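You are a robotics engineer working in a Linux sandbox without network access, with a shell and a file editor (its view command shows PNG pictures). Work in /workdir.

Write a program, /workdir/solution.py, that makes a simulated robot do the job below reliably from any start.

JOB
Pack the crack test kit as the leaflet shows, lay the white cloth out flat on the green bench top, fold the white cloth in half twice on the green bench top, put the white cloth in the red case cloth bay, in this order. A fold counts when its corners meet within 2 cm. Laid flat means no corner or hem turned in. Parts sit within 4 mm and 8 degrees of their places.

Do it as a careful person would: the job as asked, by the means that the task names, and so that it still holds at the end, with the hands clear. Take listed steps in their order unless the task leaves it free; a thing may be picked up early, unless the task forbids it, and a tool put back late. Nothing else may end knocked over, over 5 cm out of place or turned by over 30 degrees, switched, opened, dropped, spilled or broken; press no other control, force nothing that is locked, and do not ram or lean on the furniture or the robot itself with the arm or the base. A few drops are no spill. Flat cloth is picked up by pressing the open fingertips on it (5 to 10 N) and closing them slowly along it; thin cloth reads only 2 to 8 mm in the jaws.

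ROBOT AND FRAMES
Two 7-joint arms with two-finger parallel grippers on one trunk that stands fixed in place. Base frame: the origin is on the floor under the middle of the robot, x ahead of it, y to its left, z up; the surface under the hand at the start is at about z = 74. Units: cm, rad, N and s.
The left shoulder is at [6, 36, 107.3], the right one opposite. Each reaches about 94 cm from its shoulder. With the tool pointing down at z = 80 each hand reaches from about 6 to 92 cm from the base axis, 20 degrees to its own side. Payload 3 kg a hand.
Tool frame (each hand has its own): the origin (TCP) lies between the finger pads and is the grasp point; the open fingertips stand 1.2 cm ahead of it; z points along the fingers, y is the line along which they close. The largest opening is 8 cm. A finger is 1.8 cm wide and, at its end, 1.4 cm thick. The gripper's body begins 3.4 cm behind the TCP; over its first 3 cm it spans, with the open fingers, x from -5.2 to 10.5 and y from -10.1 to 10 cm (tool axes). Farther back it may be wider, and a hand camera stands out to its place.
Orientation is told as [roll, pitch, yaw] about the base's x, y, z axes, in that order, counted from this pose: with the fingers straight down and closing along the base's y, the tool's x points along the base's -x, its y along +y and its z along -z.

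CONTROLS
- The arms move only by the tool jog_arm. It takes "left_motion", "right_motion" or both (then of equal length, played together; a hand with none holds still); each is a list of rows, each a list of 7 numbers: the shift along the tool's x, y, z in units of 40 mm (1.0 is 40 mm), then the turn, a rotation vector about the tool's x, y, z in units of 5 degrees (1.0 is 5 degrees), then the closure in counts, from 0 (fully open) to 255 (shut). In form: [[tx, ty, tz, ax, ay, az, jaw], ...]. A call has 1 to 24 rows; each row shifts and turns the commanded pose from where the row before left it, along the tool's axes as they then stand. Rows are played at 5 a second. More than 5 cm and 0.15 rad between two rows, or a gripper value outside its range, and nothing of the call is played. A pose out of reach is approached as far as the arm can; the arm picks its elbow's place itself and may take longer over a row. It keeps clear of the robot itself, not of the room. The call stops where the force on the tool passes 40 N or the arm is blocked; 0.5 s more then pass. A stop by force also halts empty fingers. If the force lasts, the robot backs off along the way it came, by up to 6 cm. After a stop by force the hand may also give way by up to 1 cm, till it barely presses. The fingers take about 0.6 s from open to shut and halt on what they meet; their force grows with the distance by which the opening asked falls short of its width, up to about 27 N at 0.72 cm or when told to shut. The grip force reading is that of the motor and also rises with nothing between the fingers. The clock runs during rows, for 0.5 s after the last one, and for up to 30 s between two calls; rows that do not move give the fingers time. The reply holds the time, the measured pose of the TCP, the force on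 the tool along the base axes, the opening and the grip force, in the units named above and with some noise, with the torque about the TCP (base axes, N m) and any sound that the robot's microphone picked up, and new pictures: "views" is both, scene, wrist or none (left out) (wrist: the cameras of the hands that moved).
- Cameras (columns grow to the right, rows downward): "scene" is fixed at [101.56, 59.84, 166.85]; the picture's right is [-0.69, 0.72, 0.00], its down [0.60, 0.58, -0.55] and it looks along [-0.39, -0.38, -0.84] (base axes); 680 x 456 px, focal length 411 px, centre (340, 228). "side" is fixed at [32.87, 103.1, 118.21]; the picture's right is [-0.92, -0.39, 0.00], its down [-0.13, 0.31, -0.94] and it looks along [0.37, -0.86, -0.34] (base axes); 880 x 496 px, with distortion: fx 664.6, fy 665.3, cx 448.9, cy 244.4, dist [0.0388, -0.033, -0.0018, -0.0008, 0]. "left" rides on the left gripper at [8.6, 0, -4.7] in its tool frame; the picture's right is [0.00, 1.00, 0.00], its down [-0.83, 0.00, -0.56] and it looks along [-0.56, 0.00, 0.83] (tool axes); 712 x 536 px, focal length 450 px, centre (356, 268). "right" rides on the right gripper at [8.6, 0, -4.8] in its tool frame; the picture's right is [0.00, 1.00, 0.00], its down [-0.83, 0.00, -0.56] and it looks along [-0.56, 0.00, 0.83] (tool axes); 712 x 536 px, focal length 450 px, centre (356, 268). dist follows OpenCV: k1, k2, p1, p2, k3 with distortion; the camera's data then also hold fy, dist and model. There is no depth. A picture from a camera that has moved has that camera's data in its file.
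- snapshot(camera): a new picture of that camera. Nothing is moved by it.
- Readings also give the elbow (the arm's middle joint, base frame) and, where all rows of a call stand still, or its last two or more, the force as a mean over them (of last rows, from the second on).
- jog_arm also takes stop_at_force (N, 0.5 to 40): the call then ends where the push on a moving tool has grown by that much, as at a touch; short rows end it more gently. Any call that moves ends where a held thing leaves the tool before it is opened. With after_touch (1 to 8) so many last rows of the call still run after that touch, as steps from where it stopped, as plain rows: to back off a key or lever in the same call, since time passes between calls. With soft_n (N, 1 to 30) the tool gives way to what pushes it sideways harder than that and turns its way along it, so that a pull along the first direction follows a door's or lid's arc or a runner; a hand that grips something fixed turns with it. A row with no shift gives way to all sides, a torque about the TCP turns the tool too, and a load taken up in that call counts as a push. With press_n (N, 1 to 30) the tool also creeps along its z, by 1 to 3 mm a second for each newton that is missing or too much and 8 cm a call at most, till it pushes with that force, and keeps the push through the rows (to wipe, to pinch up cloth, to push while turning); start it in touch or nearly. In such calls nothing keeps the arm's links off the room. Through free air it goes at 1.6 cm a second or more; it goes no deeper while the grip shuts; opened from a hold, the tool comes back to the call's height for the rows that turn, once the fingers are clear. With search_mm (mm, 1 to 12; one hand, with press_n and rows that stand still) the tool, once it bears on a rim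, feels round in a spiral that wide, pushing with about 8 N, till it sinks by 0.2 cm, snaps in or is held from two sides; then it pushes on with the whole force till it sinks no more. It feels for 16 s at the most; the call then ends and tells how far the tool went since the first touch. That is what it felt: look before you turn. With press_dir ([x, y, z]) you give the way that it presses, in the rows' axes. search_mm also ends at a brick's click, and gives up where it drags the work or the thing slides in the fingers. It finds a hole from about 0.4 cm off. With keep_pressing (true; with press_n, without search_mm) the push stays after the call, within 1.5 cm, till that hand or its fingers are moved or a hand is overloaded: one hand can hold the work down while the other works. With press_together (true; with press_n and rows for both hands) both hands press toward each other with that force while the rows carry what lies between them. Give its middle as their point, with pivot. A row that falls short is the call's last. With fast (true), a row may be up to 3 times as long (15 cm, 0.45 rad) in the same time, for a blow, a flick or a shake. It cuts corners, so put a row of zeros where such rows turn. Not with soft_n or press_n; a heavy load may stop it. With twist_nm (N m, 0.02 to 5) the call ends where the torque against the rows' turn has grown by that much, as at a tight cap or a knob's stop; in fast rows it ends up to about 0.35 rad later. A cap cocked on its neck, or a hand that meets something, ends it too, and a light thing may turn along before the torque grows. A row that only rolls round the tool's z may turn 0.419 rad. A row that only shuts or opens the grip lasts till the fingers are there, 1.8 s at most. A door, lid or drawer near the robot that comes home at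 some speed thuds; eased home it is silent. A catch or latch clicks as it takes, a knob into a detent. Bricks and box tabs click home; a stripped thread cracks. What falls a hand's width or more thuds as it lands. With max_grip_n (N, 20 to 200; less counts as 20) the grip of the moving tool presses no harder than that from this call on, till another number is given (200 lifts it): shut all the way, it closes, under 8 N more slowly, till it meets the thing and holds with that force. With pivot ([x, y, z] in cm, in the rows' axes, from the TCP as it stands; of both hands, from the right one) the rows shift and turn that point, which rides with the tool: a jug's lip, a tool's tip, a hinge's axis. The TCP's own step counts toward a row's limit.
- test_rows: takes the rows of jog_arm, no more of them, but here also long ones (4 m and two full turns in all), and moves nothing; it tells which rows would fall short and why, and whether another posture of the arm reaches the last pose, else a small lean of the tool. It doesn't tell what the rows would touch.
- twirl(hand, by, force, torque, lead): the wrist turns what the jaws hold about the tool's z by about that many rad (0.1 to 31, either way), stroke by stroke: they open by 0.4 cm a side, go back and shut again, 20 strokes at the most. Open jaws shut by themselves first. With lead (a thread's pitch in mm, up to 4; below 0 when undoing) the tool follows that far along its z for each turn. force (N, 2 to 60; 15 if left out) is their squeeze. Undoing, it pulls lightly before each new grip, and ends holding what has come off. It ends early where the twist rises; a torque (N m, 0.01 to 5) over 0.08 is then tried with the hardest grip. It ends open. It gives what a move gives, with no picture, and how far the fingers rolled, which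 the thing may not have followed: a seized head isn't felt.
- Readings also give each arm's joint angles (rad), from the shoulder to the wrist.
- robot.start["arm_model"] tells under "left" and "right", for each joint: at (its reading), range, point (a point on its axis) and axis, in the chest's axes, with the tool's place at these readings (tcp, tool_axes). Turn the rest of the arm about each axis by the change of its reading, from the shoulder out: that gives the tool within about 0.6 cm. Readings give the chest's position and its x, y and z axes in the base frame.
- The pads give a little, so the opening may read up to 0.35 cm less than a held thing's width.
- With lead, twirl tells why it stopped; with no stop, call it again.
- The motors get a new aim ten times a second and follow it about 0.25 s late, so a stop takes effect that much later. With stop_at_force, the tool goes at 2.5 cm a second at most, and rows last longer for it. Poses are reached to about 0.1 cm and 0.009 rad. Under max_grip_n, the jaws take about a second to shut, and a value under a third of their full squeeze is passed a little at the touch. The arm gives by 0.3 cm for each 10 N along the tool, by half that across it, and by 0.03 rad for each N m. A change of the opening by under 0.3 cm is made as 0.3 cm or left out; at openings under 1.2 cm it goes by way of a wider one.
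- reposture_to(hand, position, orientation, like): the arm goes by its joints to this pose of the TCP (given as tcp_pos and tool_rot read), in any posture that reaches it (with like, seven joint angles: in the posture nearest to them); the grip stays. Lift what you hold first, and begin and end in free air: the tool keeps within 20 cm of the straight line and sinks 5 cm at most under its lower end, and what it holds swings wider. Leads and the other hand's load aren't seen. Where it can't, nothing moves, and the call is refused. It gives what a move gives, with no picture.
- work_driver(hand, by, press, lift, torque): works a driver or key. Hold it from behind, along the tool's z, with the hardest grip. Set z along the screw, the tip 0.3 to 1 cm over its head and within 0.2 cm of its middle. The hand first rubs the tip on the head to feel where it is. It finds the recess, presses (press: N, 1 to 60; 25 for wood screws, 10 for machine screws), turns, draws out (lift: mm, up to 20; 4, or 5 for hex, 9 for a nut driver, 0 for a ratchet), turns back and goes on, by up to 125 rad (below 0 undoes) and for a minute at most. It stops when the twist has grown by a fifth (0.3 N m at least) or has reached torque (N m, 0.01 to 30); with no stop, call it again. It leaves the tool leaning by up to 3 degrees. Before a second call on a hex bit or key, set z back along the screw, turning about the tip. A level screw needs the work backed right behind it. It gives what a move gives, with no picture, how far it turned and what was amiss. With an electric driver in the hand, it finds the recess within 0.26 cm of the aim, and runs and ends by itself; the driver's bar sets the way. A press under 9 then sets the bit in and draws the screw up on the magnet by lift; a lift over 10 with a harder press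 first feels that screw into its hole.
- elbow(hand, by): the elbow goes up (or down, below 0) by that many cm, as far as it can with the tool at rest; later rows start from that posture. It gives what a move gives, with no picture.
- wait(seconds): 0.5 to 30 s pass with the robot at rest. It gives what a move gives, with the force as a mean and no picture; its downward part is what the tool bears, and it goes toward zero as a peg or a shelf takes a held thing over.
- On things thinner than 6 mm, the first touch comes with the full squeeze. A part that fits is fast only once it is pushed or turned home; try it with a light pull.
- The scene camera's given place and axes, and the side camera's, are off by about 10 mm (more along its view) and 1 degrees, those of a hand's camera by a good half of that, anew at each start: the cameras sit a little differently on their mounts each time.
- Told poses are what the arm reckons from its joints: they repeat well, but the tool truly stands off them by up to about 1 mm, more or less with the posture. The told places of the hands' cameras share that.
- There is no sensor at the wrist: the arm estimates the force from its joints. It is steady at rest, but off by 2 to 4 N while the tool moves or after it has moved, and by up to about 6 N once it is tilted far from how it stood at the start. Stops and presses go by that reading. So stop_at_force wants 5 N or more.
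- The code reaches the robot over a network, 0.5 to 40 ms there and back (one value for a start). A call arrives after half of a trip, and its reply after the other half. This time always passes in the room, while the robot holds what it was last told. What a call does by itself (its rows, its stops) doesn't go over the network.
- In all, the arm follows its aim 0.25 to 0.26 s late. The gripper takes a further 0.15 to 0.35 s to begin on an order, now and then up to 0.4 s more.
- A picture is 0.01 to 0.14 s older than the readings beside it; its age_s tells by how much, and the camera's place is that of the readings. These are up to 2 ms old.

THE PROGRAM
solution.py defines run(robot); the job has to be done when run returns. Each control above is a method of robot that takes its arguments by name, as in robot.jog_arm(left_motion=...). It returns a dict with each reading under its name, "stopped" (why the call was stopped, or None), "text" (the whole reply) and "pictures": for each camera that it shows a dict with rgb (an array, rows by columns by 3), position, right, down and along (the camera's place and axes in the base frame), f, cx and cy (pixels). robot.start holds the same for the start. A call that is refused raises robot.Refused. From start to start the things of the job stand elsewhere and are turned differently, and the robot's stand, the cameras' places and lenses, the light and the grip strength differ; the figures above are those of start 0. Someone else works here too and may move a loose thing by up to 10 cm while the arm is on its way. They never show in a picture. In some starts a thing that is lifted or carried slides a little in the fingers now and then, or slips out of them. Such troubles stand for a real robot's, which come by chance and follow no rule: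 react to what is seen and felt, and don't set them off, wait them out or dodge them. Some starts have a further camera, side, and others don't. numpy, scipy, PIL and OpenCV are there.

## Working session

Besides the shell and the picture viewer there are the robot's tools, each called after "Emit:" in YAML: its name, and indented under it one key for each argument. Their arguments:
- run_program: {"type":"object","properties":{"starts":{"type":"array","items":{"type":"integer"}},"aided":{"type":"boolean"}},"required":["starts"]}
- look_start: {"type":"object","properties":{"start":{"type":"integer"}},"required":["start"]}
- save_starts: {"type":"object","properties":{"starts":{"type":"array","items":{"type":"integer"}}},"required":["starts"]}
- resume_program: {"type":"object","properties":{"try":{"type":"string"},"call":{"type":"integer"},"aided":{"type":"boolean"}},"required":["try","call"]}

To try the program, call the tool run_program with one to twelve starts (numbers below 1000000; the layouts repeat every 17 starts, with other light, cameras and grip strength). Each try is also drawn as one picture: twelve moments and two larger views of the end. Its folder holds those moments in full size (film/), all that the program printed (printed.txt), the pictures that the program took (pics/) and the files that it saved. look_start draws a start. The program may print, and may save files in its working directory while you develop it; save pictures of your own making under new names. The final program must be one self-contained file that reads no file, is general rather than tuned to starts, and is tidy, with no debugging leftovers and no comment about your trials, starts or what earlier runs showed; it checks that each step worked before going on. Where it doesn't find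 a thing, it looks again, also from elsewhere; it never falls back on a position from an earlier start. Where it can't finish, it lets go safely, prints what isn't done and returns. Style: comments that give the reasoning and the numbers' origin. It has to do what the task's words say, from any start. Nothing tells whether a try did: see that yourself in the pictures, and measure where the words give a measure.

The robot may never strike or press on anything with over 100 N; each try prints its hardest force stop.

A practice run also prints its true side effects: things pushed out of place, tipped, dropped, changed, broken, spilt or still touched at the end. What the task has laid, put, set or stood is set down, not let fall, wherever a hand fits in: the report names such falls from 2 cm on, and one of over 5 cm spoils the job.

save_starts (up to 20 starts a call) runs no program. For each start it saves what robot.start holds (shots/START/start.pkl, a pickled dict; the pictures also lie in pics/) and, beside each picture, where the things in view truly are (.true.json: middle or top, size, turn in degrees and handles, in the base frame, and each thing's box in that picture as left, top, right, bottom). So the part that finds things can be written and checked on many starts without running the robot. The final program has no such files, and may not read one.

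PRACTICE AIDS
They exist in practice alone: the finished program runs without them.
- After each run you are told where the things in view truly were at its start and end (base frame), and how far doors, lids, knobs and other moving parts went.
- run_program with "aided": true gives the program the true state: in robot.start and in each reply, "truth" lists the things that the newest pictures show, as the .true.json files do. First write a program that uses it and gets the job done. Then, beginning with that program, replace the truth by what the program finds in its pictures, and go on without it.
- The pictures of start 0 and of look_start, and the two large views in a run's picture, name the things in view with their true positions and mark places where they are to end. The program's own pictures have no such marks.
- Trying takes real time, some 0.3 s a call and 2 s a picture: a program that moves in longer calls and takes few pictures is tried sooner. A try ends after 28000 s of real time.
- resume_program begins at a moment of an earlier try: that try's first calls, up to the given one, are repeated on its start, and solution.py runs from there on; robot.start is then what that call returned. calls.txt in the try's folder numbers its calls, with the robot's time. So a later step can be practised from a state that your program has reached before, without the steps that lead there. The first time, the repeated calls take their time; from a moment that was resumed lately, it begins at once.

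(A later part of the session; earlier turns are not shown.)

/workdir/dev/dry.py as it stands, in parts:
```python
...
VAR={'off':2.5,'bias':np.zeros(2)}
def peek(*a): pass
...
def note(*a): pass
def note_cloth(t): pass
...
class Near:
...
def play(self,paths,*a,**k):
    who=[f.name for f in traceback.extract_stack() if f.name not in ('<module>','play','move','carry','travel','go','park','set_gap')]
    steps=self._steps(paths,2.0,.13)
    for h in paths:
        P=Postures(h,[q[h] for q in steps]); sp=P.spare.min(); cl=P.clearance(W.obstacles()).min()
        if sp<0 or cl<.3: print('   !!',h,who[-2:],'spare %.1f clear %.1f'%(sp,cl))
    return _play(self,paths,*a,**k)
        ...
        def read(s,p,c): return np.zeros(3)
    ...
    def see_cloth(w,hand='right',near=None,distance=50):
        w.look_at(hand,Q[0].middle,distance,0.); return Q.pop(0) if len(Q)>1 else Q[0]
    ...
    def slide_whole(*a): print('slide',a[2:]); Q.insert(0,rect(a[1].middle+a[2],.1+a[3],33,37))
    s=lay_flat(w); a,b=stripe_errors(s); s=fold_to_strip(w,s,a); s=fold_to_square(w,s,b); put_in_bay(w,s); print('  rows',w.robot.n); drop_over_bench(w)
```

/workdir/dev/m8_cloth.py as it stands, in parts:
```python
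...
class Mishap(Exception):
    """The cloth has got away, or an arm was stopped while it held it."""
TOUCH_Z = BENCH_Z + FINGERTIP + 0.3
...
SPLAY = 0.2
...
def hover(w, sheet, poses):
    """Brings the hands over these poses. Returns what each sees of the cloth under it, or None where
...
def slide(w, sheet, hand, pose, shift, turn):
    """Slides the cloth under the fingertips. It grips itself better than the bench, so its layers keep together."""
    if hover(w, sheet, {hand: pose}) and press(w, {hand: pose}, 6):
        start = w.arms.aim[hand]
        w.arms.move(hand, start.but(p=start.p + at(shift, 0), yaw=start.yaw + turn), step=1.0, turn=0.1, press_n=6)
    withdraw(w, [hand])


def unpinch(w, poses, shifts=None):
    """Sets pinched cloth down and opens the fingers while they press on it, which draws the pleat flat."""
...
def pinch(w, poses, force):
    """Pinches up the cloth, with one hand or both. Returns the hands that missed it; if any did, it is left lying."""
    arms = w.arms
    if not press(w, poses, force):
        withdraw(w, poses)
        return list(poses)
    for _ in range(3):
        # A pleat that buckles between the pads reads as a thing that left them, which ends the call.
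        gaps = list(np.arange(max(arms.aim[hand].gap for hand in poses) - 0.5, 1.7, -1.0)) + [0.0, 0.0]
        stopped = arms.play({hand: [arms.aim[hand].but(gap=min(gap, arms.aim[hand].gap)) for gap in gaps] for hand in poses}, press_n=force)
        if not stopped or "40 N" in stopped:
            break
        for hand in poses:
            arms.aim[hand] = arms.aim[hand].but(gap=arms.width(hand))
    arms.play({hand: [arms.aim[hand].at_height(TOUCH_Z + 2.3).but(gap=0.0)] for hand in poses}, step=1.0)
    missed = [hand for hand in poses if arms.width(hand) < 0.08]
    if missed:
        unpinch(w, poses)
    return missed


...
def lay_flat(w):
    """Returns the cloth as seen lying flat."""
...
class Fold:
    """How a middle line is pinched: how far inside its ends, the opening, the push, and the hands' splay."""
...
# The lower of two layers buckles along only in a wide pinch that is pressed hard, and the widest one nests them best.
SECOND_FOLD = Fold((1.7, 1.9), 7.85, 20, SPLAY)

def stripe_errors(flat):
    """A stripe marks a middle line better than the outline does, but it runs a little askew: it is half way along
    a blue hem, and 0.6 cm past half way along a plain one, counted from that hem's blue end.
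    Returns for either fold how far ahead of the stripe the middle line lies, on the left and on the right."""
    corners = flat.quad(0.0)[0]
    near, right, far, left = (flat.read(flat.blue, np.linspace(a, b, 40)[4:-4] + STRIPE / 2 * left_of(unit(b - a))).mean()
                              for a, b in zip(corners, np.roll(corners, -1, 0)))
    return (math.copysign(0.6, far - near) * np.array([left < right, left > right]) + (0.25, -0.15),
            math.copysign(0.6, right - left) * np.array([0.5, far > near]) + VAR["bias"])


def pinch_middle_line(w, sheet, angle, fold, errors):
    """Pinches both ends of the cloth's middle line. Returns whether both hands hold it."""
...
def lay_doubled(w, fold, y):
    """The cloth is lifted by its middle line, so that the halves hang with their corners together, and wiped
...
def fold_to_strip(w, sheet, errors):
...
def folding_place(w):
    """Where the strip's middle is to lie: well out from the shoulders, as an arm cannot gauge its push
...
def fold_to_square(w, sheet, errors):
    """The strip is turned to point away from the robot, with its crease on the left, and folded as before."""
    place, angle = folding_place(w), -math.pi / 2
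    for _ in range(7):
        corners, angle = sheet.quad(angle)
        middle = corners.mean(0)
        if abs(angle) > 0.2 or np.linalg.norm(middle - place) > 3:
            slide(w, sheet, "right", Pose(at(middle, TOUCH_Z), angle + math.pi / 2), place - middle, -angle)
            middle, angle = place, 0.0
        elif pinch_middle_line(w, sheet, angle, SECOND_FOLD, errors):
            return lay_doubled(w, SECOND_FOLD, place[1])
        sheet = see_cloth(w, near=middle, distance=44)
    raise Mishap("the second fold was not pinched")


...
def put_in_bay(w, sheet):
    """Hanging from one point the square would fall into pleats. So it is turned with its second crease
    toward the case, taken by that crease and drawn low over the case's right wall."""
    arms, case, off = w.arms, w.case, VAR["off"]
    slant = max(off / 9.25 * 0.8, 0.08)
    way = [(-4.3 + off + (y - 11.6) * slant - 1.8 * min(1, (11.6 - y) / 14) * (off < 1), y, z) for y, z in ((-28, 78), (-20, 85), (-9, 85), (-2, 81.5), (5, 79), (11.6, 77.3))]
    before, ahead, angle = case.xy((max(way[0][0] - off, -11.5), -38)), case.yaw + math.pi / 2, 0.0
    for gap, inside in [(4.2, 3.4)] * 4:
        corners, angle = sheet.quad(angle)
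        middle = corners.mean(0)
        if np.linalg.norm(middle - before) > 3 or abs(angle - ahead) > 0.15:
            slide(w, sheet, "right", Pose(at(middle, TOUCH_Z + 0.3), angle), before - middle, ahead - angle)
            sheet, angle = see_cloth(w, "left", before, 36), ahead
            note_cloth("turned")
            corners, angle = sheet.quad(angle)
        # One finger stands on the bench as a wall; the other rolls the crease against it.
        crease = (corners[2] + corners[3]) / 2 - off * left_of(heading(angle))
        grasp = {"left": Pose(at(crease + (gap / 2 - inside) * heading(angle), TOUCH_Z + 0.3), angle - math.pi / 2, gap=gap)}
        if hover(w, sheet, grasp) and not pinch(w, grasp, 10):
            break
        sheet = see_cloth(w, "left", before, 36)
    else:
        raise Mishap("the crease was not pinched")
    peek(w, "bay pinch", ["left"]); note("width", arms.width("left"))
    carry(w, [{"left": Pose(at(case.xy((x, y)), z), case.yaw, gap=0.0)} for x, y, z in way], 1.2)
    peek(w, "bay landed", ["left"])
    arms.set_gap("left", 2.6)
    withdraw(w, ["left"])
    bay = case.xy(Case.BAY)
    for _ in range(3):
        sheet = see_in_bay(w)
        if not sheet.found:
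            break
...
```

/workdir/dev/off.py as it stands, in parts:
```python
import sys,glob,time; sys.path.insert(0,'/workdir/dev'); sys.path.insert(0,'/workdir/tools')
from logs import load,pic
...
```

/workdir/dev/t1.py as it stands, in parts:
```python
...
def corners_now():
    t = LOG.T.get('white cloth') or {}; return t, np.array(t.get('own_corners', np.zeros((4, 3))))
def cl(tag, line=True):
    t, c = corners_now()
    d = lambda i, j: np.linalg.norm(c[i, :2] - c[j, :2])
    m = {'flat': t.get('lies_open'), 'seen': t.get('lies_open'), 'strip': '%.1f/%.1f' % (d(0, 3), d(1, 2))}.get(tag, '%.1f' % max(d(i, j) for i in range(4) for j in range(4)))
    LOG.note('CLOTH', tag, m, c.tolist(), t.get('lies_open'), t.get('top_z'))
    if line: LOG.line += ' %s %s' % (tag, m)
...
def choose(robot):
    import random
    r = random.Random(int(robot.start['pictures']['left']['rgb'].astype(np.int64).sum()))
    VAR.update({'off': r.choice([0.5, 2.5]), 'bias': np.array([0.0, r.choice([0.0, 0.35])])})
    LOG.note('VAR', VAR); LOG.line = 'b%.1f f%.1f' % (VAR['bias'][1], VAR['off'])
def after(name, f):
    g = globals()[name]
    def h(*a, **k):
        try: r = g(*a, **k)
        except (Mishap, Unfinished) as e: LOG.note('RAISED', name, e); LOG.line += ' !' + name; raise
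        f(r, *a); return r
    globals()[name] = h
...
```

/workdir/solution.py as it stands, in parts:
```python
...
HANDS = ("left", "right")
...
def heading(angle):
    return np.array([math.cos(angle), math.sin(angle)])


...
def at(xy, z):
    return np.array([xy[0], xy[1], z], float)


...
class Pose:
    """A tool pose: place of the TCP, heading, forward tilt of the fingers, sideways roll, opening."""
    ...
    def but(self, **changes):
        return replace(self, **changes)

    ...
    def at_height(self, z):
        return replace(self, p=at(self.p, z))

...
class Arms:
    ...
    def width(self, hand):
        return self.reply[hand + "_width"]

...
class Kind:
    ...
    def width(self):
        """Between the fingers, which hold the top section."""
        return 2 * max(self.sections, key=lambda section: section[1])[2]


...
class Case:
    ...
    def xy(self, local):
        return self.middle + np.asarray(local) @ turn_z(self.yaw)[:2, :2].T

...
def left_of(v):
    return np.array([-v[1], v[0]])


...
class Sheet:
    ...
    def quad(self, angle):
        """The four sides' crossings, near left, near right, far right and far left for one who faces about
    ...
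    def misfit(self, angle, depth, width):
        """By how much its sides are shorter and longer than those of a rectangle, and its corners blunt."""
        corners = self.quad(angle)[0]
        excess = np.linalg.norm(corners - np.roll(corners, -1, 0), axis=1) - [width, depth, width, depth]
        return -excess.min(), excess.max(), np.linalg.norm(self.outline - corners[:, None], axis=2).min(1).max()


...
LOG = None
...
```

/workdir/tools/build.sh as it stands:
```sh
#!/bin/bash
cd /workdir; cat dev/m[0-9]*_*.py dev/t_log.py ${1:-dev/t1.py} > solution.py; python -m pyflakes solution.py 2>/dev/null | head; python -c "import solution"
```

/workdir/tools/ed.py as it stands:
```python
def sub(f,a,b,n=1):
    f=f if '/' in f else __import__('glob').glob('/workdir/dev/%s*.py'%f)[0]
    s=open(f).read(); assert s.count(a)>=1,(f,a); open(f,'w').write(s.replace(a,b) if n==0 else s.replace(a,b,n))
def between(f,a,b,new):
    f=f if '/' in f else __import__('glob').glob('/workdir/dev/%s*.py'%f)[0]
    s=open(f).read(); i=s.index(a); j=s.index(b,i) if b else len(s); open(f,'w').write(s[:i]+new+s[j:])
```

View /workdir/view/a.png

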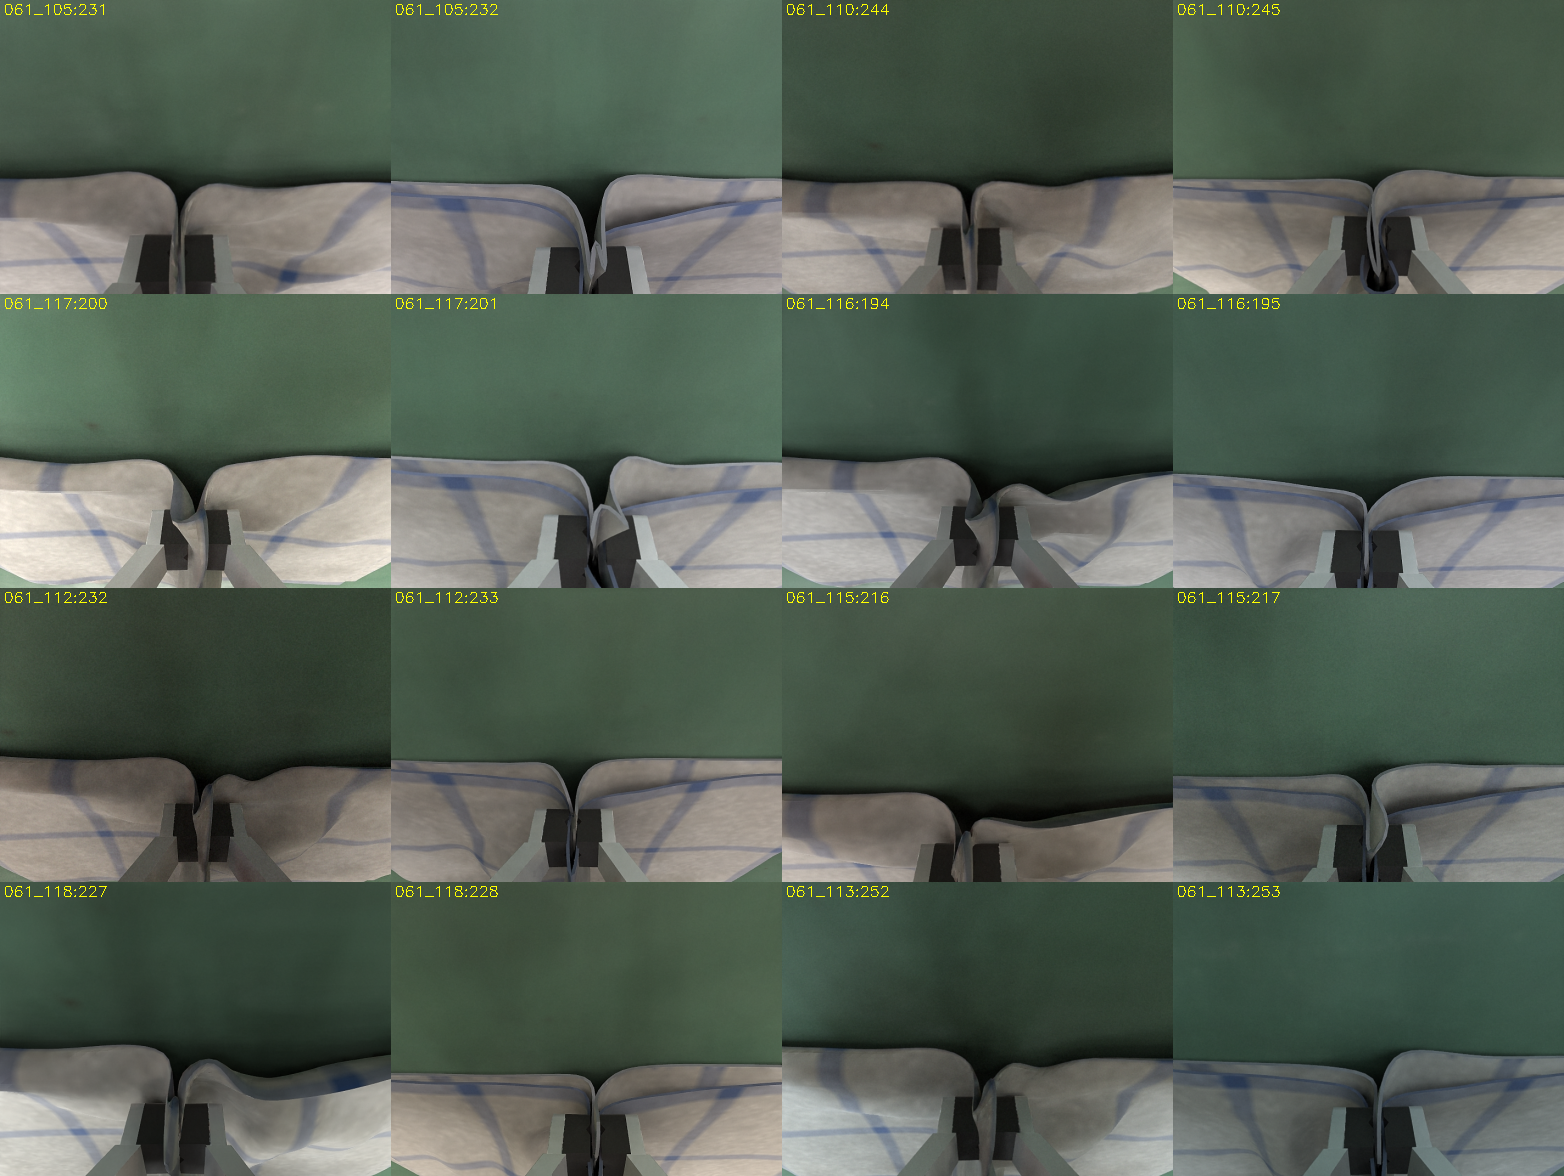

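```bash
cd /workdir && cp dev/m8_cloth.py /tmp/m8_061.py && cat > /tmp/e.py <<'E'
import sys; sys.path.insert(0,'/workdir/tools')
from ed import *
sub('m8','''    return (math.copysign(0.6, far - near) * np.array([left < right, left > right]) + (0.25, -0.15),
            math.copysign(0.6, right - left) * np.array([0.5, far > near]) + VAR["bias"])''',
'''    return (math.copysign(0.6, far - near) * np.array([left < right, left > right]) + (-0.3, 0.15),
            math.copysign(0.6, left - right) * np.array([far > near, 0.5]) + (-0.5, -0.12))''')
sub('m8','SECOND_FOLD = Fold((1.7, 1.9), 7.85, 20, SPLAY)','SECOND_FOLD = Fold((1.9, 1.7), 7.85, 20, SPLAY)')
sub('m8','with its crease on the left, and folded as before."""\n    place, angle = folding_place(w), -math.pi / 2','with its crease on the right, and folded as before."""\n    place, angle = folding_place(w), math.pi / 2')
sub('m8','''1.7, -1.0)) + [0.0, 0.0]''','''1.7, -VAR.get("speed", 1.0))) + [0.0, 0.0]''')
between('m8','    arms, case, off = w.arms','        corners, angle = sheet.quad(angle)\n        middle = corners.mean(0)\n        if np.linalg.norm(middle - before)','''    arms, case = w.arms, w.case
    way = [(-7.5, -28, 78), (-7.2, -20, 85), (-6.6, -9, 85), (-6.0, -2, 81.5), (-5.2, 5, 79), (-4.5, 11.6, 77.3)]
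    before, ahead, angle = case.xy((-8.0, -38)), case.yaw + math.pi / 2, 0.0
    for gap, inside, force in VAR["bay"]:
''')
sub('m8',' / 2 - off * left_of(heading(angle))',' / 2')
sub('m8','''        if hover(w, sheet, grasp) and not pinch(w, grasp, 10):
            break
''','''        if hover(w, sheet, grasp) and not pinch(w, grasp, force):
            peek(w, "bay pinch", ["left"]); note("width", arms.width("left"), gap, force)
            if arms.width("left") > 0.3:
                break
            unpinch(w, grasp)
''')
sub('m8','''    peek(w, "bay pinch", ["left"]); note("width", arms.width("left"))\n''','')
E
python3 /tmp/e.py && sed -n '/^def put_in_bay/,$p' dev/m8_cloth.py | head -30
cat > dev/t2.py <<'E'
import random
RND = None
def choose(robot):
    global RND
    RND = r = random.Random(int(robot.start['pictures']['left']['rgb'].astype(np.int64).sum()))
    bay = [(4.2, 3.4, 10), (5.4, 4.6, 10), (5.4, 4.6, 16), (4.2, 3.4, 16)]; r.shuffle(bay)
    VAR.update({'bay': bay, 'h': r.choice([6, 8.5, 11])})
    LOG.note('VAR', VAR); LOG.line = 'h%.1f' % VAR['h']; LOG.cap = 800
def fold_to_square(w, sheet, errors):
    place, angle, arms = folding_place(w), math.pi / 2, w.arms
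    conds = [(i, f, s) for i in (1.7, 3.6) for f in (13, 20) for s in (1.0, 0.4)]; RND.shuffle(conds); n = 0
    for _ in range(10):
        corners, angle = sheet.quad(angle)
        middle = corners.mean(0)
        if abs(angle) > 0.2 or np.linalg.norm(middle - place) > 3:
            slide(w, sheet, "right", Pose(at(middle, TOUCH_Z), angle + math.pi / 2), place - middle, -angle)
            middle, angle = place, 0.0
        else:
            inside, force, VAR['speed'] = conds.pop(); fold = Fold((1.9, inside), 7.85, force, 0.2 if inside < 2 else 0.28)
            note('COND', inside, force, VAR['speed']); c = corners_now()[1]
            short_ = min(np.linalg.norm(c[0] - c[1]), np.linalg.norm(c[2] - c[3])) < 35.8
            if pinch_middle_line(w, sheet, angle, fold, errors):
                n += 1; last = n == 4 or short_; base = {h: arms.aim[h] for h in HANDS}
                for h in (6, 8.5, 11):
                    if last or h <= VAR['h']:
                        arms.play({k: [q.at_height(TOUCH_Z + h)] * 3 for k, q in base.items()}, step=1.0)
                        peek(w, 'lift%g' % h, HANDS if h == VAR['h'] or last else ['left'])
                if last:
                    VAR['speed'] = 1.0
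                    return lay_doubled(w, fold, place[1])
                arms.play({k: [q.at_height(TOUCH_Z + 0.8)] for k, q in base.items()}, step=0.7); peek(w, 'lowered', ['left'])
                unpinch(w, {k: q.at_height(TOUCH_Z).but(gap=8.0) for k, q in base.items()})
        sheet = see_cloth(w, near=middle, distance=44); note_cloth('restored')
    raise Mishap("the second fold was not pinched")
after('fold_to_square', lambda s, *a: (cl('square'), s.misfit(0, 18.5, 18.5)))
def stow_cloth(w):
    flat = lay_flat(w); first, second = stripe_errors(flat)
    put_in_bay(w, fold_to_square(w, fold_to_strip(w, flat, first), second))
E
cat dev/t1.py dev/t2.py > /tmp/x.py; bash tools/build.sh /tmp/x.py; python3 -c "import ast;ast.parse(open('solution.py').read())"; cat dev/dry.py | head -60
```

```text
def put_in_bay(w, sheet):
    """Hanging from one point the square would fall into pleats. So it is turned with its second crease
    toward the case, taken by that crease and drawn low over the case's right wall."""
    arms, case = w.arms, w.case
    way = [(-7.5, -28, 78), (-7.2, -20, 85), (-6.6, -9, 85), (-6.0, -2, 81.5), (-5.2, 5, 79), (-4.5, 11.6, 77.3)]
    before, ahead, angle = case.xy((-8.0, -38)), case.yaw + math.pi / 2, 0.0
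    for gap, inside, force in VAR["bay"]:
        corners, angle = sheet.quad(angle)
        middle = corners.mean(0)
        if np.linalg.norm(middle - before) > 3 or abs(angle - ahead) > 0.15:
            slide(w, sheet, "right", Pose(at(middle, TOUCH_Z + 0.3), angle), before - middle, ahead - angle)
            sheet, angle = see_cloth(w, "left", before, 36), ahead
            note_cloth("turned")
            corners, angle = sheet.quad(angle)
        # One finger stands on the bench as a wall; the other rolls the crease against it.
        crease = (corners[2] + corners[3]) / 2
        grasp = {"left": Pose(at(crease + (gap / 2 - inside) * heading(angle), TOUCH_Z + 0.3), angle - math.pi / 2, gap=gap)}
        if hover(w, sheet, grasp) and not pinch(w, grasp, force):
            peek(w, "bay pinch", ["left"]); note("width", arms.width("left"), gap, force)
            if arms.width("left") > 0.3:
                break
            unpinch(w, grasp)
        sheet = see_cloth(w, "left", before, 36)
    else:
        raise Mishap("the crease was not pinched")
    carry(w, [{"left": Pose(at(case.xy((x, y)), z), case.yaw, gap=0.0)} for x, y, z in way], 1.2)
    peek(w, "bay landed", ["left"])
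    arms.set_gap("left", 2.6)
    withdraw(w, ["left"])
    bay = case.xy(Case.BAY)
# dry run of the cloth steps with a fake robot that only integrates rows
__name__='x'
exec(open('/workdir/dev/o5.py').read())
import pickle
VAR={'off':2.5,'bias':np.zeros(2)}
def peek(*a): pass
def both_layers(*a): return True
def note(*a): pass
def note_cloth(t): pass
class Fake:
    def __init__(s):
        s.P={'left':(np.array([36.,52,110]),TOOL_DOWN.copy(),8.),'right':(np.array([36.,-52,110]),TOOL_DOWN.copy(),8.)}; s.n=0; s.start=s.rep(); s.worst=[]
    def rep(s):
        r={'stopped':None,'text':''}
        for h,(p,R,g) in s.P.items():
            r.update({h+'_tcp_pos':p,h+'_tool_rot':Rotation.from_matrix(R@TOOL_DOWN).as_euler('xyz'),h+'_width':max(g,.4),h+'_grip_force':20 if g<.1 else 0,h+'_wrist_force':[0,0,0],h+'_joint angles':[0]*7})
        return r
    def test_rows(s,**k): return {'text':''}
    def jog_arm(s,**k):
        for h in HANDS:
            rows=k.get(h+'_motion',[]); assert len(rows)<=24
            for r in rows:
                p,R,g=s.P[h]; assert np.linalg.norm(r[:3])*4<=5 and np.linalg.norm(r[3:6])*5/57.3<=.15,r
                s.P[h]=(p+R@np.array(r[:3])*4,R@Rotation.from_rotvec(np.array(r[3:6])*5,degrees=True).as_matrix(),8-r[6]*8/255)
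            s.n+=len(rows)/ (2 if len([x for x in k if 'motion' in x])==2 else 1)
        return s.rep()
def rect(c,a,d,wd):
    s=Sheet.__new__(Sheet); s.low=np.array([20.,-80]); g=lattice(np.arange(700),np.arange(1300)).reshape(700,1300,2)*CELL+s.low
    l=np.abs((g-c)@turn_z(a)[:2,:2]); s.mask=(l[...,0]<d/2)&(l[...,1]<wd/2); s.area=s.mask.sum()*.01; s.found=s.whole=True; s.light=s.mask*1.; s.blue=s.mask*0.
    contour = max(cv2.findContours(s.mask.astype(np.uint8), cv2.RETR_EXTERNAL, cv2.CHAIN_APPROX_NONE)[0], key=len); s.outline=s.low+CELL*contour[:,0,::-1]; s.middle=np.array(c,float); s.depth=CELL*ndimage.distance_transform_edt(s.mask); return s
class Near:
    def edge(s,*a): return 0.
    def stripe(s,*a): return 0.
close_up=lambda *a:Near()
_play=Arms.play
import traceback
def play(self,paths,*a,**k):
    who=[f.name for f in traceback.extract_stack() if f.name not in ('<module>','play','move','carry','travel','go','park','set_gap')]
    steps=self._steps(paths,2.0,.13)
    for h in paths:
        P=Postures(h,[q[h] for q in steps]); sp=P.spare.min(); cl=P.clearance(W.obstacles()).min()
        if sp<0 or cl<.3: print('   !!',h,who[-2:],'spare %.1f clear %.1f'%(sp,cl))
    return _play(self,paths,*a,**k)
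Arms.play=play
for n in eval(sys.argv[1]):
    w,T=fake(n); W=w; w.robot=Fake(); w.arms=Arms(w.robot); e,cy=w.near_edge,w.case.middle[1]
    for k in KINDS: w.parts[k.name]=w.home(k)
    class V:
        def project(s,p): return p
        def read(s,p,c): return np.zeros(3)
    w.look=lambda h:V()
    lx,y=laying_place(w,(math.pi/4,0)); fp,fa=folding_place(w),0.; R=turn_z(fa)[:2,:2]
    print(n,'case',w.case.middle,'line',lx,y-cy,'place',fp-(e,cy))
    Q=[rect((e+22,y),.1,33,37),rect((e+22,y),.1,34,37),rect((e+22,y),0,37,37),rect((e+20,cy-45),0,18.5,37),rect(fp,fa,37,18.5),rect((e+20,fp[1]),fa,18.5,18.5),rect(w.case.xy((-8.5,-38)),1.55,18.5,18.5)]
    def see_cloth(w,hand='right',near=None,distance=50):
        w.look_at(hand,Q[0].middle,distance,0.); return Q.pop(0) if len(Q)>1 else Q[0]
    def see_in_bay(w): return rect(w.case.xy(Case.BAY),1.55,18.5,18.5)
    def slide_whole(*a): print('slide',a[2:]); Q.insert(0,rect(a[1].middle+a[2],.1+a[3],33,37))
    s=lay_flat(w); a,b=stripe_errors(s); s=fold_to_strip(w,s,a); s=fold_to_square(w,s,b); put_in_bay(w,s); print('  rows',w.robot.n); drop_over_bench(w)
```

```bash
cd /workdir && sed -i "s/^VAR=.*/VAR={'bay':[(5.4,4.6,10)]}/" dev/dry.py && cp dev/dry.py /tmp/f.py && timeout 500 python3 /tmp/f.py "(2,8,11,14)" 2>&1 | tail -30
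```

```text
2 case [55.5 30. ] line 34.0 -48.0 place [ 22.5 -38. ]
  rows 922.0
8 case [65.5 35. ] line 31.0 -53.0 place [ 22.5 -38. ]
slide (array([-4.,  2.]), 0.0)
   !! left ['spread', 'unpinch'] spare -0.0 clear 2.4
  rows 920.0
11 case [60.5 20. ] line 34.0 -43.0 place [ 22.5 -43. ]
slide (array([-4., -2.]), 0.0)
   !! left ['spread', 'unpinch'] spare 0.3 clear -0.1
   !! left ['fold_to_square', 'lay_doubled'] spare -0.5 clear 2.2
   !! left ['lay_doubled', 'withdraw'] spare -0.2 clear 3.9
  rows 939.0
14 case [45.5 35. ] line 39.8 -43.0 place [ 31.8 -38. ]
   !! right ['see_cloth', 'look_at'] spare -0.8 clear 17.4
   !! left ['put_in_bay'] spare -1.8 clear 1.6
  rows 899.0
```

Emit:
run_program:
  starts: [119,120,121,122,123,124,125,126,127,128,129,130]
  aided: true

```text
start 119: the program ran to its end; ended at 538 s after 278 calls; force stops 0; side effects: none; picture: runs/062_start119/film.png
truly, at the start (base frame, cm): blue cleaner can middle [62.3, -3.9, 81.5], turned 177.0 degrees; red dye can middle [53.9, 6.2, 81.5], turned 50.0 degrees; white developer can middle [69.1, 4.5, 81.5], turned 162.0 degrees; inspection torch middle [83.4, 5.4, 79.6], turned -112.0 degrees; stand magnifier middle [79.1, 14.3, 76.3], turned 12.0 degrees; brass block brush middle [61.7, 12.3, 76.0], turned 2.0 degrees; white cloth middle [64.5, -20.3, 74.6], its own corners [[53.1, -20.0, 74.2], [47.1, -36.6, 74.1], [78.0, -23.4, 74.1], [82.1, -2.6, 74.1]], 54% lying open; green bench top top [70.5, 5.0, 74.0], turned -90.0 degrees; red case cloth bay top [55.9, 38.8, 74.4], turned -90.0 degrees; red case middle [60.5, 35.0, 76.4], turned -90.0 degrees
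truly, at the end (base frame, cm): blue cleaner can middle [72.6, 45.6, 81.9], turned 177.0 degrees; red dye can middle [72.6, 36.0, 81.9], turned 51.0 degrees; white developer can middle [72.6, 26.5, 81.9], turned 162.0 degrees; inspection torch middle [64.7, 23.7, 80.0], turned -112.0 degrees; stand magnifier middle [58.6, 23.7, 76.7], turned -68.0 degrees; brass block brush middle [50.0, 23.6, 76.5], turned -90.0 degrees; white cloth middle [56.4, 39.3, 75.0], its own corners [[47.5, 29.5, 74.5], [46.8, 31.3, 74.7], [47.9, 29.7, 74.7], [50.2, 29.6, 74.7]], 26% lying open; red case cloth bay top [55.9, 38.9, 74.4], turned -90.0 degrees
h8.5 packed 219 S flat 0.99 strip 1.4/1.2 square 4.6 bay 3.8 t538

start 120: the program ran to its end; ended at 530 s after 284 calls; force stops 0; side effects: none; picture: runs/062_start120/film.png
truly, at the start (base frame, cm): blue cleaner can middle [44.2, 1.9, 81.5], turned -177.0 degrees; red dye can middle [59.7, -5.0, 81.5], turned -22.0 degrees; white developer can middle [68.3, -8.5, 81.5], turned -19.0 degrees; inspection torch middle [53.0, -16.0, 79.6], turned 59.0 degrees; stand magnifier middle [66.2, 4.3, 76.3], turned -122.0 degrees; brass block brush middle [40.2, -16.1, 76.0], turned -31.0 degrees; white cloth middle [55.8, -35.0, 74.6], its own corners [[45.0, -31.4, 74.2], [34.5, -45.6, 74.1], [67.9, -41.7, 74.1], [77.8, -23.0, 74.1]], 54% lying open; green bench top top [65.5, -5.0, 74.0], turned -90.0 degrees; red case cloth bay top [50.9, 28.8, 74.4], turned -90.0 degrees; red case middle [55.5, 25.0, 76.4], turned -90.0 degrees; test kit leaflet middle [84.6, 33.9, 87.3], turned -90.0 degrees
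truly, at the end (base frame, cm): blue cleaner can middle [67.6, 35.4, 81.9], turned -166.0 degrees; red dye can middle [67.5, 25.9, 81.9], turned -22.0 degrees; white developer can middle [67.5, 16.5, 81.9], turned -19.0 degrees; inspection torch middle [59.8, 13.6, 80.0], turned 82.0 degrees; stand magnifier middle [53.5, 13.5, 76.7], turned 39.0 degrees; brass block brush middle [44.7, 13.6, 76.4], turned 90.0 degrees; white cloth middle [51.1, 30.3, 75.1], its own corners [[42.7, 19.8, 74.6], [43.8, 20.7, 74.8], [40.9, 25.3, 74.9], [44.2, 19.6, 74.8]], 25% lying open; green bench top top [65.5, -5.0, 74.0], turned -90.0 degrees; red case cloth bay top [50.9, 28.8, 74.4], turned -90.0 degrees
h6.0 packed 221 S flat 0.99 strip 0.2/0.7 square 7.0 bay 6.6 t530

start 121: the program ran to its end; ended at 529 s after 281 calls; force stops 0; side effects: none; picture: runs/062_start121/film.png
truly, at the start (base frame, cm): blue cleaner can middle [62.7, -0.9, 81.5], turned 39.0 degrees; red dye can middle [53.6, 5.8, 81.5], turned -50.0 degrees; white developer can middle [44.2, 0.7, 81.5], turned -156.0 degrees; inspection torch middle [71.4, 9.2, 79.6], turned 99.0 degrees; stand magnifier middle [55.2, -7.4, 76.3], turned -77.0 degrees; brass block brush middle [42.8, -10.8, 76.0], turned -20.0 degrees; white cloth middle [60.1, -25.0, 74.6], its own corners [[48.9, -22.8, 74.2], [40.4, -38.3, 74.1], [73.2, -30.1, 74.1], [80.2, -10.2, 74.1]], 54% lying open; green bench top top [65.5, 0.0, 74.0], turned -90.0 degrees; red case cloth bay top [50.9, 33.8, 74.4], turned -90.0 degrees; red case middle [55.5, 30.0, 76.4], turned -90.0 degrees; test kit leaflet middle [86.1, 32.7, 87.3], turned -89.0 degrees
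truly, at the end (base frame, cm): blue cleaner can middle [67.6, 40.5, 81.9], turned 40.0 degrees; red dye can middle [67.5, 31.0, 81.9], turned -62.0 degrees; white developer can middle [67.6, 21.5, 81.9], turned -157.0 degrees; inspection torch middle [59.8, 18.7, 80.0], turned 110.0 degrees; stand magnifier middle [53.5, 18.7, 76.7], turned -77.0 degrees; brass block brush middle [44.7, 18.6, 76.4], turned 90.0 degrees; white cloth middle [50.5, 35.0, 75.0], its own corners [[40.1, 26.6, 74.5], [42.4, 26.2, 75.0], [43.0, 26.0, 74.7], [40.6, 27.1, 74.7]], 25% lying open; red case cloth bay top [50.9, 33.9, 74.4], turned -90.0 degrees
h6.0 packed 216 S flat 0.99 strip 0.8/0.9 square 3.5 bay 3.0 t528

start 122: the program ran to its end; ended at 529 s after 280 calls; force stops 0; side effects: none; picture: runs/062_start122/film.png
truly, at the start (base frame, cm): blue cleaner can middle [37.2, -11.1, 81.5], turned 73.0 degrees; red dye can middle [57.2, -3.4, 81.5], turned 30.0 degrees; white developer can middle [56.6, -12.1, 81.5], turned -7.0 degrees; inspection torch middle [71.7, -6.1, 79.6], turned 84.0 degrees; stand magnifier middle [49.1, -3.9, 76.3], turned -22.0 degrees; brass block brush middle [43.0, -17.3, 76.0], turned -88.0 degrees; white cloth middle [51.9, -35.9, 74.6], its own corners [[40.6, -33.9, 74.2], [32.3, -49.5, 74.1], [64.8, -41.0, 74.1], [71.9, -21.0, 74.1]], 54% lying open; green bench top top [60.5, -10.0, 74.0], turned -90.0 degrees; red case cloth bay top [45.9, 23.8, 74.4], turned -90.0 degrees; red case middle [50.5, 20.0, 76.4], turned -90.0 degrees
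truly, at the end (base frame, cm): blue cleaner can middle [62.4, 30.4, 81.9], turned 73.0 degrees; red dye can middle [62.4, 21.1, 81.9], turned 27.0 degrees; white developer can middle [62.6, 11.4, 81.9], turned -7.0 degrees; inspection torch middle [54.8, 8.6, 80.0], turned 96.0 degrees; stand magnifier middle [48.4, 8.6, 76.7], turned -11.0 degrees; brass block brush middle [39.7, 8.7, 76.4], turned -90.0 degrees; white cloth middle [45.7, 25.0, 75.0], its own corners [[35.7, 15.4, 74.7], [36.9, 17.8, 75.4], [37.7, 16.2, 74.9], [36.9, 16.1, 74.8]], 26% lying open; red case cloth bay top [45.9, 23.8, 74.4], turned -90.0 degrees
h6.0 packed 212 S flat 1.0 strip 1.5/1.2 square 1.9 bay 2.7 t528

start 123: the program ran to its end; ended at 628 s after 356 calls; force stops 0; side effects: none; picture: runs/062_start123/film.png
truly, at the start (base frame, cm): blue cleaner can middle [42.8, -0.1, 81.5], turned 172.0 degrees; red dye can middle [51.5, 7.1, 81.5], turned 2.0 degrees; white developer can middle [62.9, 5.4, 81.5], turned 22.0 degrees; inspection torch middle [75.2, 5.0, 79.6], turned -5.0 degrees; stand magnifier middle [64.2, -1.6, 76.3], turned -1.0 degrees; brass block brush middle [52.8, -4.5, 76.0], turned -30.0 degrees; white cloth middle [62.6, -30.4, 74.6], its own corners [[51.7, -26.7, 74.2], [41.2, -40.9, 74.1], [74.6, -37.3, 74.1], [84.5, -18.4, 74.1]], 54% lying open; green bench top top [65.5, 0.0, 74.0], turned -90.0 degrees; red case cloth bay top [50.9, 33.8, 74.4], turned -90.0 degrees; red case middle [55.5, 30.0, 76.4], turned -90.0 degrees; test kit leaflet middle [86.5, 30.5, 87.3], turned -93.0 degrees
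truly, at the end (base frame, cm): blue cleaner can middle [67.6, 40.5, 81.9], turned 174.0 degrees; red dye can middle [67.5, 30.9, 81.9], turned 0.0 degrees; white developer can middle [67.6, 21.4, 81.9], turned 18.0 degrees; inspection torch middle [59.7, 18.6, 80.0], turned -6.0 degrees; stand magnifier middle [53.5, 18.6, 76.7], turned -3.0 degrees; brass block brush middle [44.7, 18.7, 76.4], turned -90.0 degrees; white cloth middle [51.9, 34.3, 75.1], its own corners [[39.4, 35.4, 75.1], [42.6, 27.6, 74.5], [44.5, 22.6, 75.4], [39.7, 31.9, 75.0]], 30% lying open; green bench top top [65.5, 0.0, 74.0], turned -90.0 degrees; red case cloth bay top [50.9, 33.9, 74.4], turned -90.0 degrees
Not done: packing the kit, laying the cloth flat, folding it twice, putting it in the bay (the cloth does not lie within the bay).
h6.0 packed 252 S flat 0.99 strip 1.4/1.2 square 15.1 !put_in_bay t627

start 124: the program ran to its end; ended at 611 s after 326 calls; force stops 0; side effects: none; picture: runs/062_start124/film.png
truly, at the start (base frame, cm): blue cleaner can middle [61.9, 8.2, 81.5], turned 164.0 degrees; red dye can middle [66.8, -1.0, 81.5], turned 25.0 degrees; white developer can middle [44.6, 1.7, 81.5], turned 43.0 degrees; inspection torch middle [54.7, 10.8, 79.6], turned -81.0 degrees; stand magnifier middle [38.5, 15.0, 76.3], turned -17.0 degrees; brass block brush middle [46.7, 11.2, 76.0], turned 71.0 degrees; white cloth middle [59.8, -27.9, 74.6], its own corners [[48.9, -24.7, 74.2], [38.7, -38.7, 74.1], [72.0, -34.5, 74.1], [81.5, -15.5, 74.1]], 53% lying open; green bench top top [65.5, 5.0, 74.0], turned -90.0 degrees; red case cloth bay top [50.9, 38.8, 74.4], turned -90.0 degrees; red case middle [55.5, 35.0, 76.4], turned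 -90.0 degrees; test kit leaflet middle [85.0, 34.4, 87.3], turned -89.0 degrees
truly, at the end (base frame, cm): blue cleaner can middle [67.5, 45.4, 81.9], turned 176.0 degrees; red dye can middle [67.6, 36.0, 81.9], turned 25.0 degrees; white developer can middle [67.6, 26.5, 81.9], turned 41.0 degrees; inspection torch middle [59.7, 23.7, 80.0], turned -81.0 degrees; stand magnifier middle [53.4, 23.7, 76.7], turned -85.0 degrees; brass block brush middle [44.7, 23.6, 76.4], turned 90.0 degrees; white cloth middle [51.5, 40.5, 75.2], its own corners [[45.1, 28.3, 74.9], [40.8, 34.9, 74.8], [41.5, 33.8, 74.5], [46.2, 29.8, 74.7]], 27% lying open; green bench top top [65.5, 5.0, 74.0], turned -90.0 degrees; red case cloth bay top [50.9, 38.8, 74.4], turned -90.0 degrees
h8.5 packed 227 S flat 1.0 strip 1.1/1.1 square 10.0 bay 7.9 t611

start 125: the program ran to its end; ended at 520 s after 274 calls; force stops 0; side effects: none; picture: runs/062_start125/film.png
truly, at the start (base frame, cm): blue cleaner can middle [54.0, 9.9, 81.5], turned -49.0 degrees; red dye can middle [42.7, 7.0, 81.5], turned -95.0 degrees; white developer can middle [77.5, 7.0, 81.5], turned 131.0 degrees; inspection torch middle [63.5, 9.3, 79.6], turned -114.0 degrees; stand magnifier middle [58.0, 0.5, 76.3], turned 123.0 degrees; brass block brush middle [49.6, -3.9, 76.0], turned -47.0 degrees; white cloth middle [62.0, -27.8, 74.6], its own corners [[50.6, -28.3, 74.2], [45.9, -45.3, 74.1], [75.9, -29.8, 74.1], [78.2, -8.7, 74.1]], 54% lying open; green bench top top [70.5, 5.0, 74.0], turned -90.0 degrees; red case cloth bay top [55.9, 38.8, 74.4], turned -90.0 degrees; red case middle [60.5, 35.0, 76.4], turned -90.0 degrees; test kit leaflet middle [91.6, 41.2,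 87.3], turned -92.0 degrees
truly, at the end (base frame, cm): blue cleaner can middle [72.6, 45.6, 81.9], turned -49.0 degrees; red dye can middle [72.6, 36.0, 81.9], turned -95.0 degrees; white developer can middle [72.6, 26.4, 81.9], turned 131.0 degrees; inspection torch middle [64.7, 23.6, 80.0], turned -114.0 degrees; stand magnifier middle [58.6, 23.6, 76.7], turned 111.0 degrees; brass block brush middle [49.5, 23.7, 76.5], turned -90.0 degrees; white cloth middle [55.7, 41.0, 75.1], its own corners [[48.1, 29.3, 74.8], [44.4, 38.3, 74.7], [46.4, 33.8, 74.5], [48.5, 31.0, 74.7]], 26% lying open; green bench top top [70.5, 5.0, 74.0], turned -90.0 degrees; red case cloth bay top [55.9, 38.9, 74.4], turned -90.0 degrees
h8.5 packed 211 S flat 0.99 strip 0.8/1.2 square 10.9 bay 9.7 t519

start 126: the program ran to its end; ended at 698 s after 357 calls; force stops 0; side effects: none; picture: runs/062_start126/film.png
truly, at the start (base frame, cm): blue cleaner can middle [54.9, -1.2, 81.5], turned 86.0 degrees; red dye can middle [69.6, -4.2, 81.5], turned 13.0 degrees; white developer can middle [69.9, 4.8, 81.5], turned 13.0 degrees; inspection torch middle [62.4, 0.1, 79.6], turned -160.0 degrees; stand magnifier middle [77.1, -6.0, 76.3], turned -165.0 degrees; brass block brush middle [45.8, 2.7, 76.0], turned -33.0 degrees; white cloth middle [61.4, -36.5, 74.6], its own corners [[50.0, -37.2, 74.2], [45.7, -54.3, 74.1], [75.2, -38.2, 74.1], [77.2, -17.1, 74.1]], 54% lying open; green bench top top [65.5, -5.0, 74.0], turned -90.0 degrees; red case cloth bay top [50.9, 28.8, 74.4], turned -90.0 degrees; red case middle [55.5, 25.0, 76.4], turned -90.0 degrees; test kit leaflet middle [83.9, 32.5, 87.3], turned -91.0 degrees
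truly, at the end (base frame, cm): blue cleaner can middle [67.6, 35.5, 81.9], turned 86.0 degrees; red dye can middle [67.5, 26.1, 81.9], turned 13.0 degrees; white developer can middle [67.6, 16.4, 81.9], turned 0.0 degrees; inspection torch middle [59.8, 13.6, 80.0], turned -149.0 degrees; stand magnifier middle [53.6, 13.6, 76.7], turned -130.0 degrees; brass block brush middle [44.6, 13.6, 76.5], turned -91.0 degrees; white cloth middle [52.1, 31.1, 75.1], its own corners [[40.7, 25.4, 74.5], [44.4, 19.6, 74.5], [42.8, 24.4, 74.8], [41.8, 25.2, 74.7]], 25% lying open; green bench top top [65.5, -5.0, 74.0], turned -90.0 degrees; red case cloth bay top [50.9, 28.8, 74.4], turned -90.0 degrees
h6.0 packed 290 S flat 1.0 strip 0.6/0.9 square 12.1 bay 6.9 t697

start 127: the program ran to its end; ended at 591 s after 305 calls; force stops 0; side effects: none; picture: runs/062_start127/film.png
truly, at the start (base frame, cm): blue cleaner can middle [53.9, 13.1, 81.5], turned 120.0 degrees; red dye can middle [63.8, 7.8, 81.5], turned -47.0 degrees; white developer can middle [62.3, -0.2, 81.5], turned -178.0 degrees; inspection torch middle [72.0, 5.9, 79.6], turned -177.0 degrees; stand magnifier middle [77.5, -2.4, 76.3], turned 78.0 degrees; brass block brush middle [50.5, 0.2, 76.0], turned 30.0 degrees; white cloth middle [65.1, -22.1, 74.6], its own corners [[53.8, -20.7, 74.2], [46.1, -36.3, 74.1], [78.3, -26.7, 74.1], [84.5, -6.4, 74.1]], 53% lying open; green bench top top [75.5, 5.0, 74.0], turned -90.0 degrees; red case cloth bay top [60.9, 38.8, 74.4], turned -90.0 degrees; red case middle [65.5, 35.0, 76.4], turned -90.0 degrees
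truly, at the end (base frame, cm): blue cleaner can middle [77.5, 45.6, 81.9], turned 118.0 degrees; red dye can middle [77.5, 35.9, 81.9], turned -50.0 degrees; white developer can middle [77.6, 26.5, 81.9], turned -178.0 degrees; inspection torch middle [69.8, 23.6, 80.0], turned -177.0 degrees; stand magnifier middle [63.6, 23.6, 76.7], turned 90.0 degrees; brass block brush middle [54.5, 23.7, 76.5], turned 89.0 degrees; white cloth middle [60.0, 40.2, 75.3], its own corners [[50.2, 31.7, 74.5], [51.9, 33.2, 75.4], [52.3, 31.9, 74.9], [51.1, 31.5, 74.7]], 24% lying open; green bench top top [75.5, 5.0, 74.0], turned -90.0 degrees; red case cloth bay top [60.9, 38.9, 74.4], turned -90.0 degrees
h11.0 packed 220 S flat 0.98 strip 0.6/0.8 square 2.6 bay 2.3 t591

start 128: the program ran to its end; ended at 575 s after 318 calls; force stops 0; side effects: none; picture: runs/062_start128/film.png
truly, at the start (base frame, cm): blue cleaner can middle [61.4, 10.8, 81.5], turned 91.0 degrees; red dye can middle [79.9, 11.9, 81.5], turned 121.0 degrees; white developer can middle [71.2, 11.0, 81.5], turned 120.0 degrees; inspection torch middle [88.5, 1.8, 79.6], turned -67.0 degrees; stand magnifier middle [67.5, 3.4, 76.3], turned 27.0 degrees; brass block brush middle [48.7, 9.9, 76.0], turned -102.0 degrees; white cloth middle [62.0, -27.2, 74.6], its own corners [[50.7, -25.7, 74.2], [43.2, -41.7, 74.1], [75.2, -31.6, 74.1], [81.2, -11.2, 74.1]], 54% lying open; green bench top top [70.5, 5.0, 74.0], turned -90.0 degrees; red case cloth bay top [55.9, 38.8, 74.4], turned -90.0 degrees; red case middle [60.5, 35.0, 76.4], turned -90.0 degrees; test kit leaflet middle [91.3, 39.2, 87.3], turned -87.0 degrees
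truly, at the end (base frame, cm): blue cleaner can middle [72.5, 45.6, 81.9], turned 91.0 degrees; red dye can middle [72.4, 35.9, 81.9], turned 99.0 degrees; white developer can middle [72.5, 26.5, 81.9], turned 120.0 degrees; inspection torch middle [64.6, 23.7, 80.0], turned -79.0 degrees; stand magnifier middle [58.5, 23.6, 76.7], turned 27.0 degrees; brass block brush middle [49.4, 23.7, 77.4], turned -90.0 degrees; white cloth middle [56.5, 39.6, 75.1], its own corners [[48.2, 27.9, 74.5], [46.3, 37.4, 74.8], [46.6, 36.2, 74.5], [49.0, 27.8, 74.6]], 26% lying open; green bench top top [70.5, 5.0, 74.0], turned -90.0 degrees; red case cloth bay top [55.9, 38.9, 74.4], turned -90.0 degrees
h11.0 packed 248 S flat 0.99 strip 1.6/1.1 square 10.1 bay 10.0 t574

start 129: the program ran to its end; ended at 527 s after 281 calls; force stops 0; side effects: none; picture: runs/062_start129/film.png
truly, at the start (base frame, cm): blue cleaner can middle [46.1, -1.8, 81.5], turned 44.0 degrees; red dye can middle [36.8, -11.2, 81.5], turned -18.0 degrees; white developer can middle [59.7, 1.7, 81.5], turned 50.0 degrees; inspection torch middle [45.9, 5.9, 79.6], turned 58.0 degrees; stand magnifier middle [54.5, -10.5, 76.3], turned 14.0 degrees; brass block brush middle [35.8, 2.9, 76.0], turned 47.0 degrees; white cloth middle [57.4, -35.6, 74.6], its own corners [[47.4, -29.9, 74.2], [34.4, -41.8, 74.1], [68.0, -44.5, 74.1], [81.2, -28.0, 74.1]], 54% lying open; green bench top top [60.5, -5.0, 74.0], turned -90.0 degrees; red case cloth bay top [45.9, 28.8, 74.4], turned -90.0 degrees; red case middle [50.5, 25.0, 76.4], turned -90.0 degrees; test kit leaflet middle [80.9, 36.3, 87.3], turned -90.0 degrees
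truly, at the end (base frame, cm): blue cleaner can middle [62.6, 35.5, 81.9], turned 21.0 degrees; red dye can middle [62.6, 25.9, 81.9], turned -18.0 degrees; white developer can middle [62.5, 16.4, 81.9], turned 50.0 degrees; inspection torch middle [54.8, 13.7, 80.0], turned 69.0 degrees; stand magnifier middle [48.4, 13.6, 76.7], turned 14.0 degrees; brass block brush middle [39.7, 13.6, 76.4], turned 90.0 degrees; white cloth middle [46.0, 29.0, 74.9], its own corners [[38.1, 19.1, 74.5], [34.4, 24.8, 74.7], [34.4, 23.2, 74.6], [39.0, 18.9, 74.7]], 27% lying open; green bench top top [60.5, -5.0, 74.0], turned -90.0 degrees; red case cloth bay top [45.9, 28.8, 74.4], turned -90.0 degrees
h6.0 packed 220 S flat 0.99 strip 1.5/1.1 square 11.0 bay 7.5 t526

start 130: the program ran to its end; ended at 687 s after 380 calls; force stops 0; side effects: none; picture: runs/062_start130/film.png
truly, at the start (base frame, cm): blue cleaner can middle [53.0, -1.3, 81.5], turned 112.0 degrees; red dye can middle [74.9, -15.7, 81.5], turned 174.0 degrees; white developer can middle [67.5, -6.1, 81.5], turned 19.0 degrees; inspection torch middle [44.6, -13.0, 79.6], turned 113.0 degrees; stand magnifier middle [54.1, -12.1, 76.3], turned 167.0 degrees; brass block brush middle [75.2, -3.6, 76.0], turned 17.0 degrees; white cloth middle [65.3, -37.2, 74.6], its own corners [[54.1, -34.5, 74.2], [44.9, -49.4, 74.2], [77.9, -43.1, 74.1], [86.2, -23.5, 74.1]], 54% lying open; green bench top top [70.5, -10.0, 74.0], turned -90.0 degrees; red case cloth bay top [55.9, 23.8, 74.4], turned -90.0 degrees; red case middle [60.5, 20.0, 76.4], turned -90.0 degrees; test kit leaflet middle [91.0, 25.3, 87.3], turned -92.0 degrees
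truly, at the end (base frame, cm): blue cleaner can middle [72.5, 30.5, 81.9], turned 115.0 degrees; red dye can middle [72.6, 21.1, 81.9], turned -140.0 degrees; white developer can middle [72.5, 11.4, 81.9], turned 19.0 degrees; inspection torch middle [64.7, 8.6, 80.0], turned 136.0 degrees; stand magnifier middle [58.5, 8.6, 76.7], turned 163.0 degrees; brass block brush middle [49.6, 8.6, 76.5], turned -90.0 degrees; white cloth middle [56.4, 26.0, 75.2], its own corners [[56.0, 22.0, 74.5], [47.2, 13.4, 74.8], [47.5, 12.6, 76.0], [50.8, 22.4, 74.5]], 30% lying open; green bench top top [70.5, -10.0, 74.0], turned -90.0 degrees; red case cloth bay top [55.9, 23.9, 74.4], turned -90.0 degrees
Not done: packing the kit, laying the cloth flat, folding it twice, putting it in the bay (the cloth does not lie within the bay).
h11.0 packed 252 S flat 1.0 strip 0.8/0.9 square 5.5 !put_in_bay t686
```

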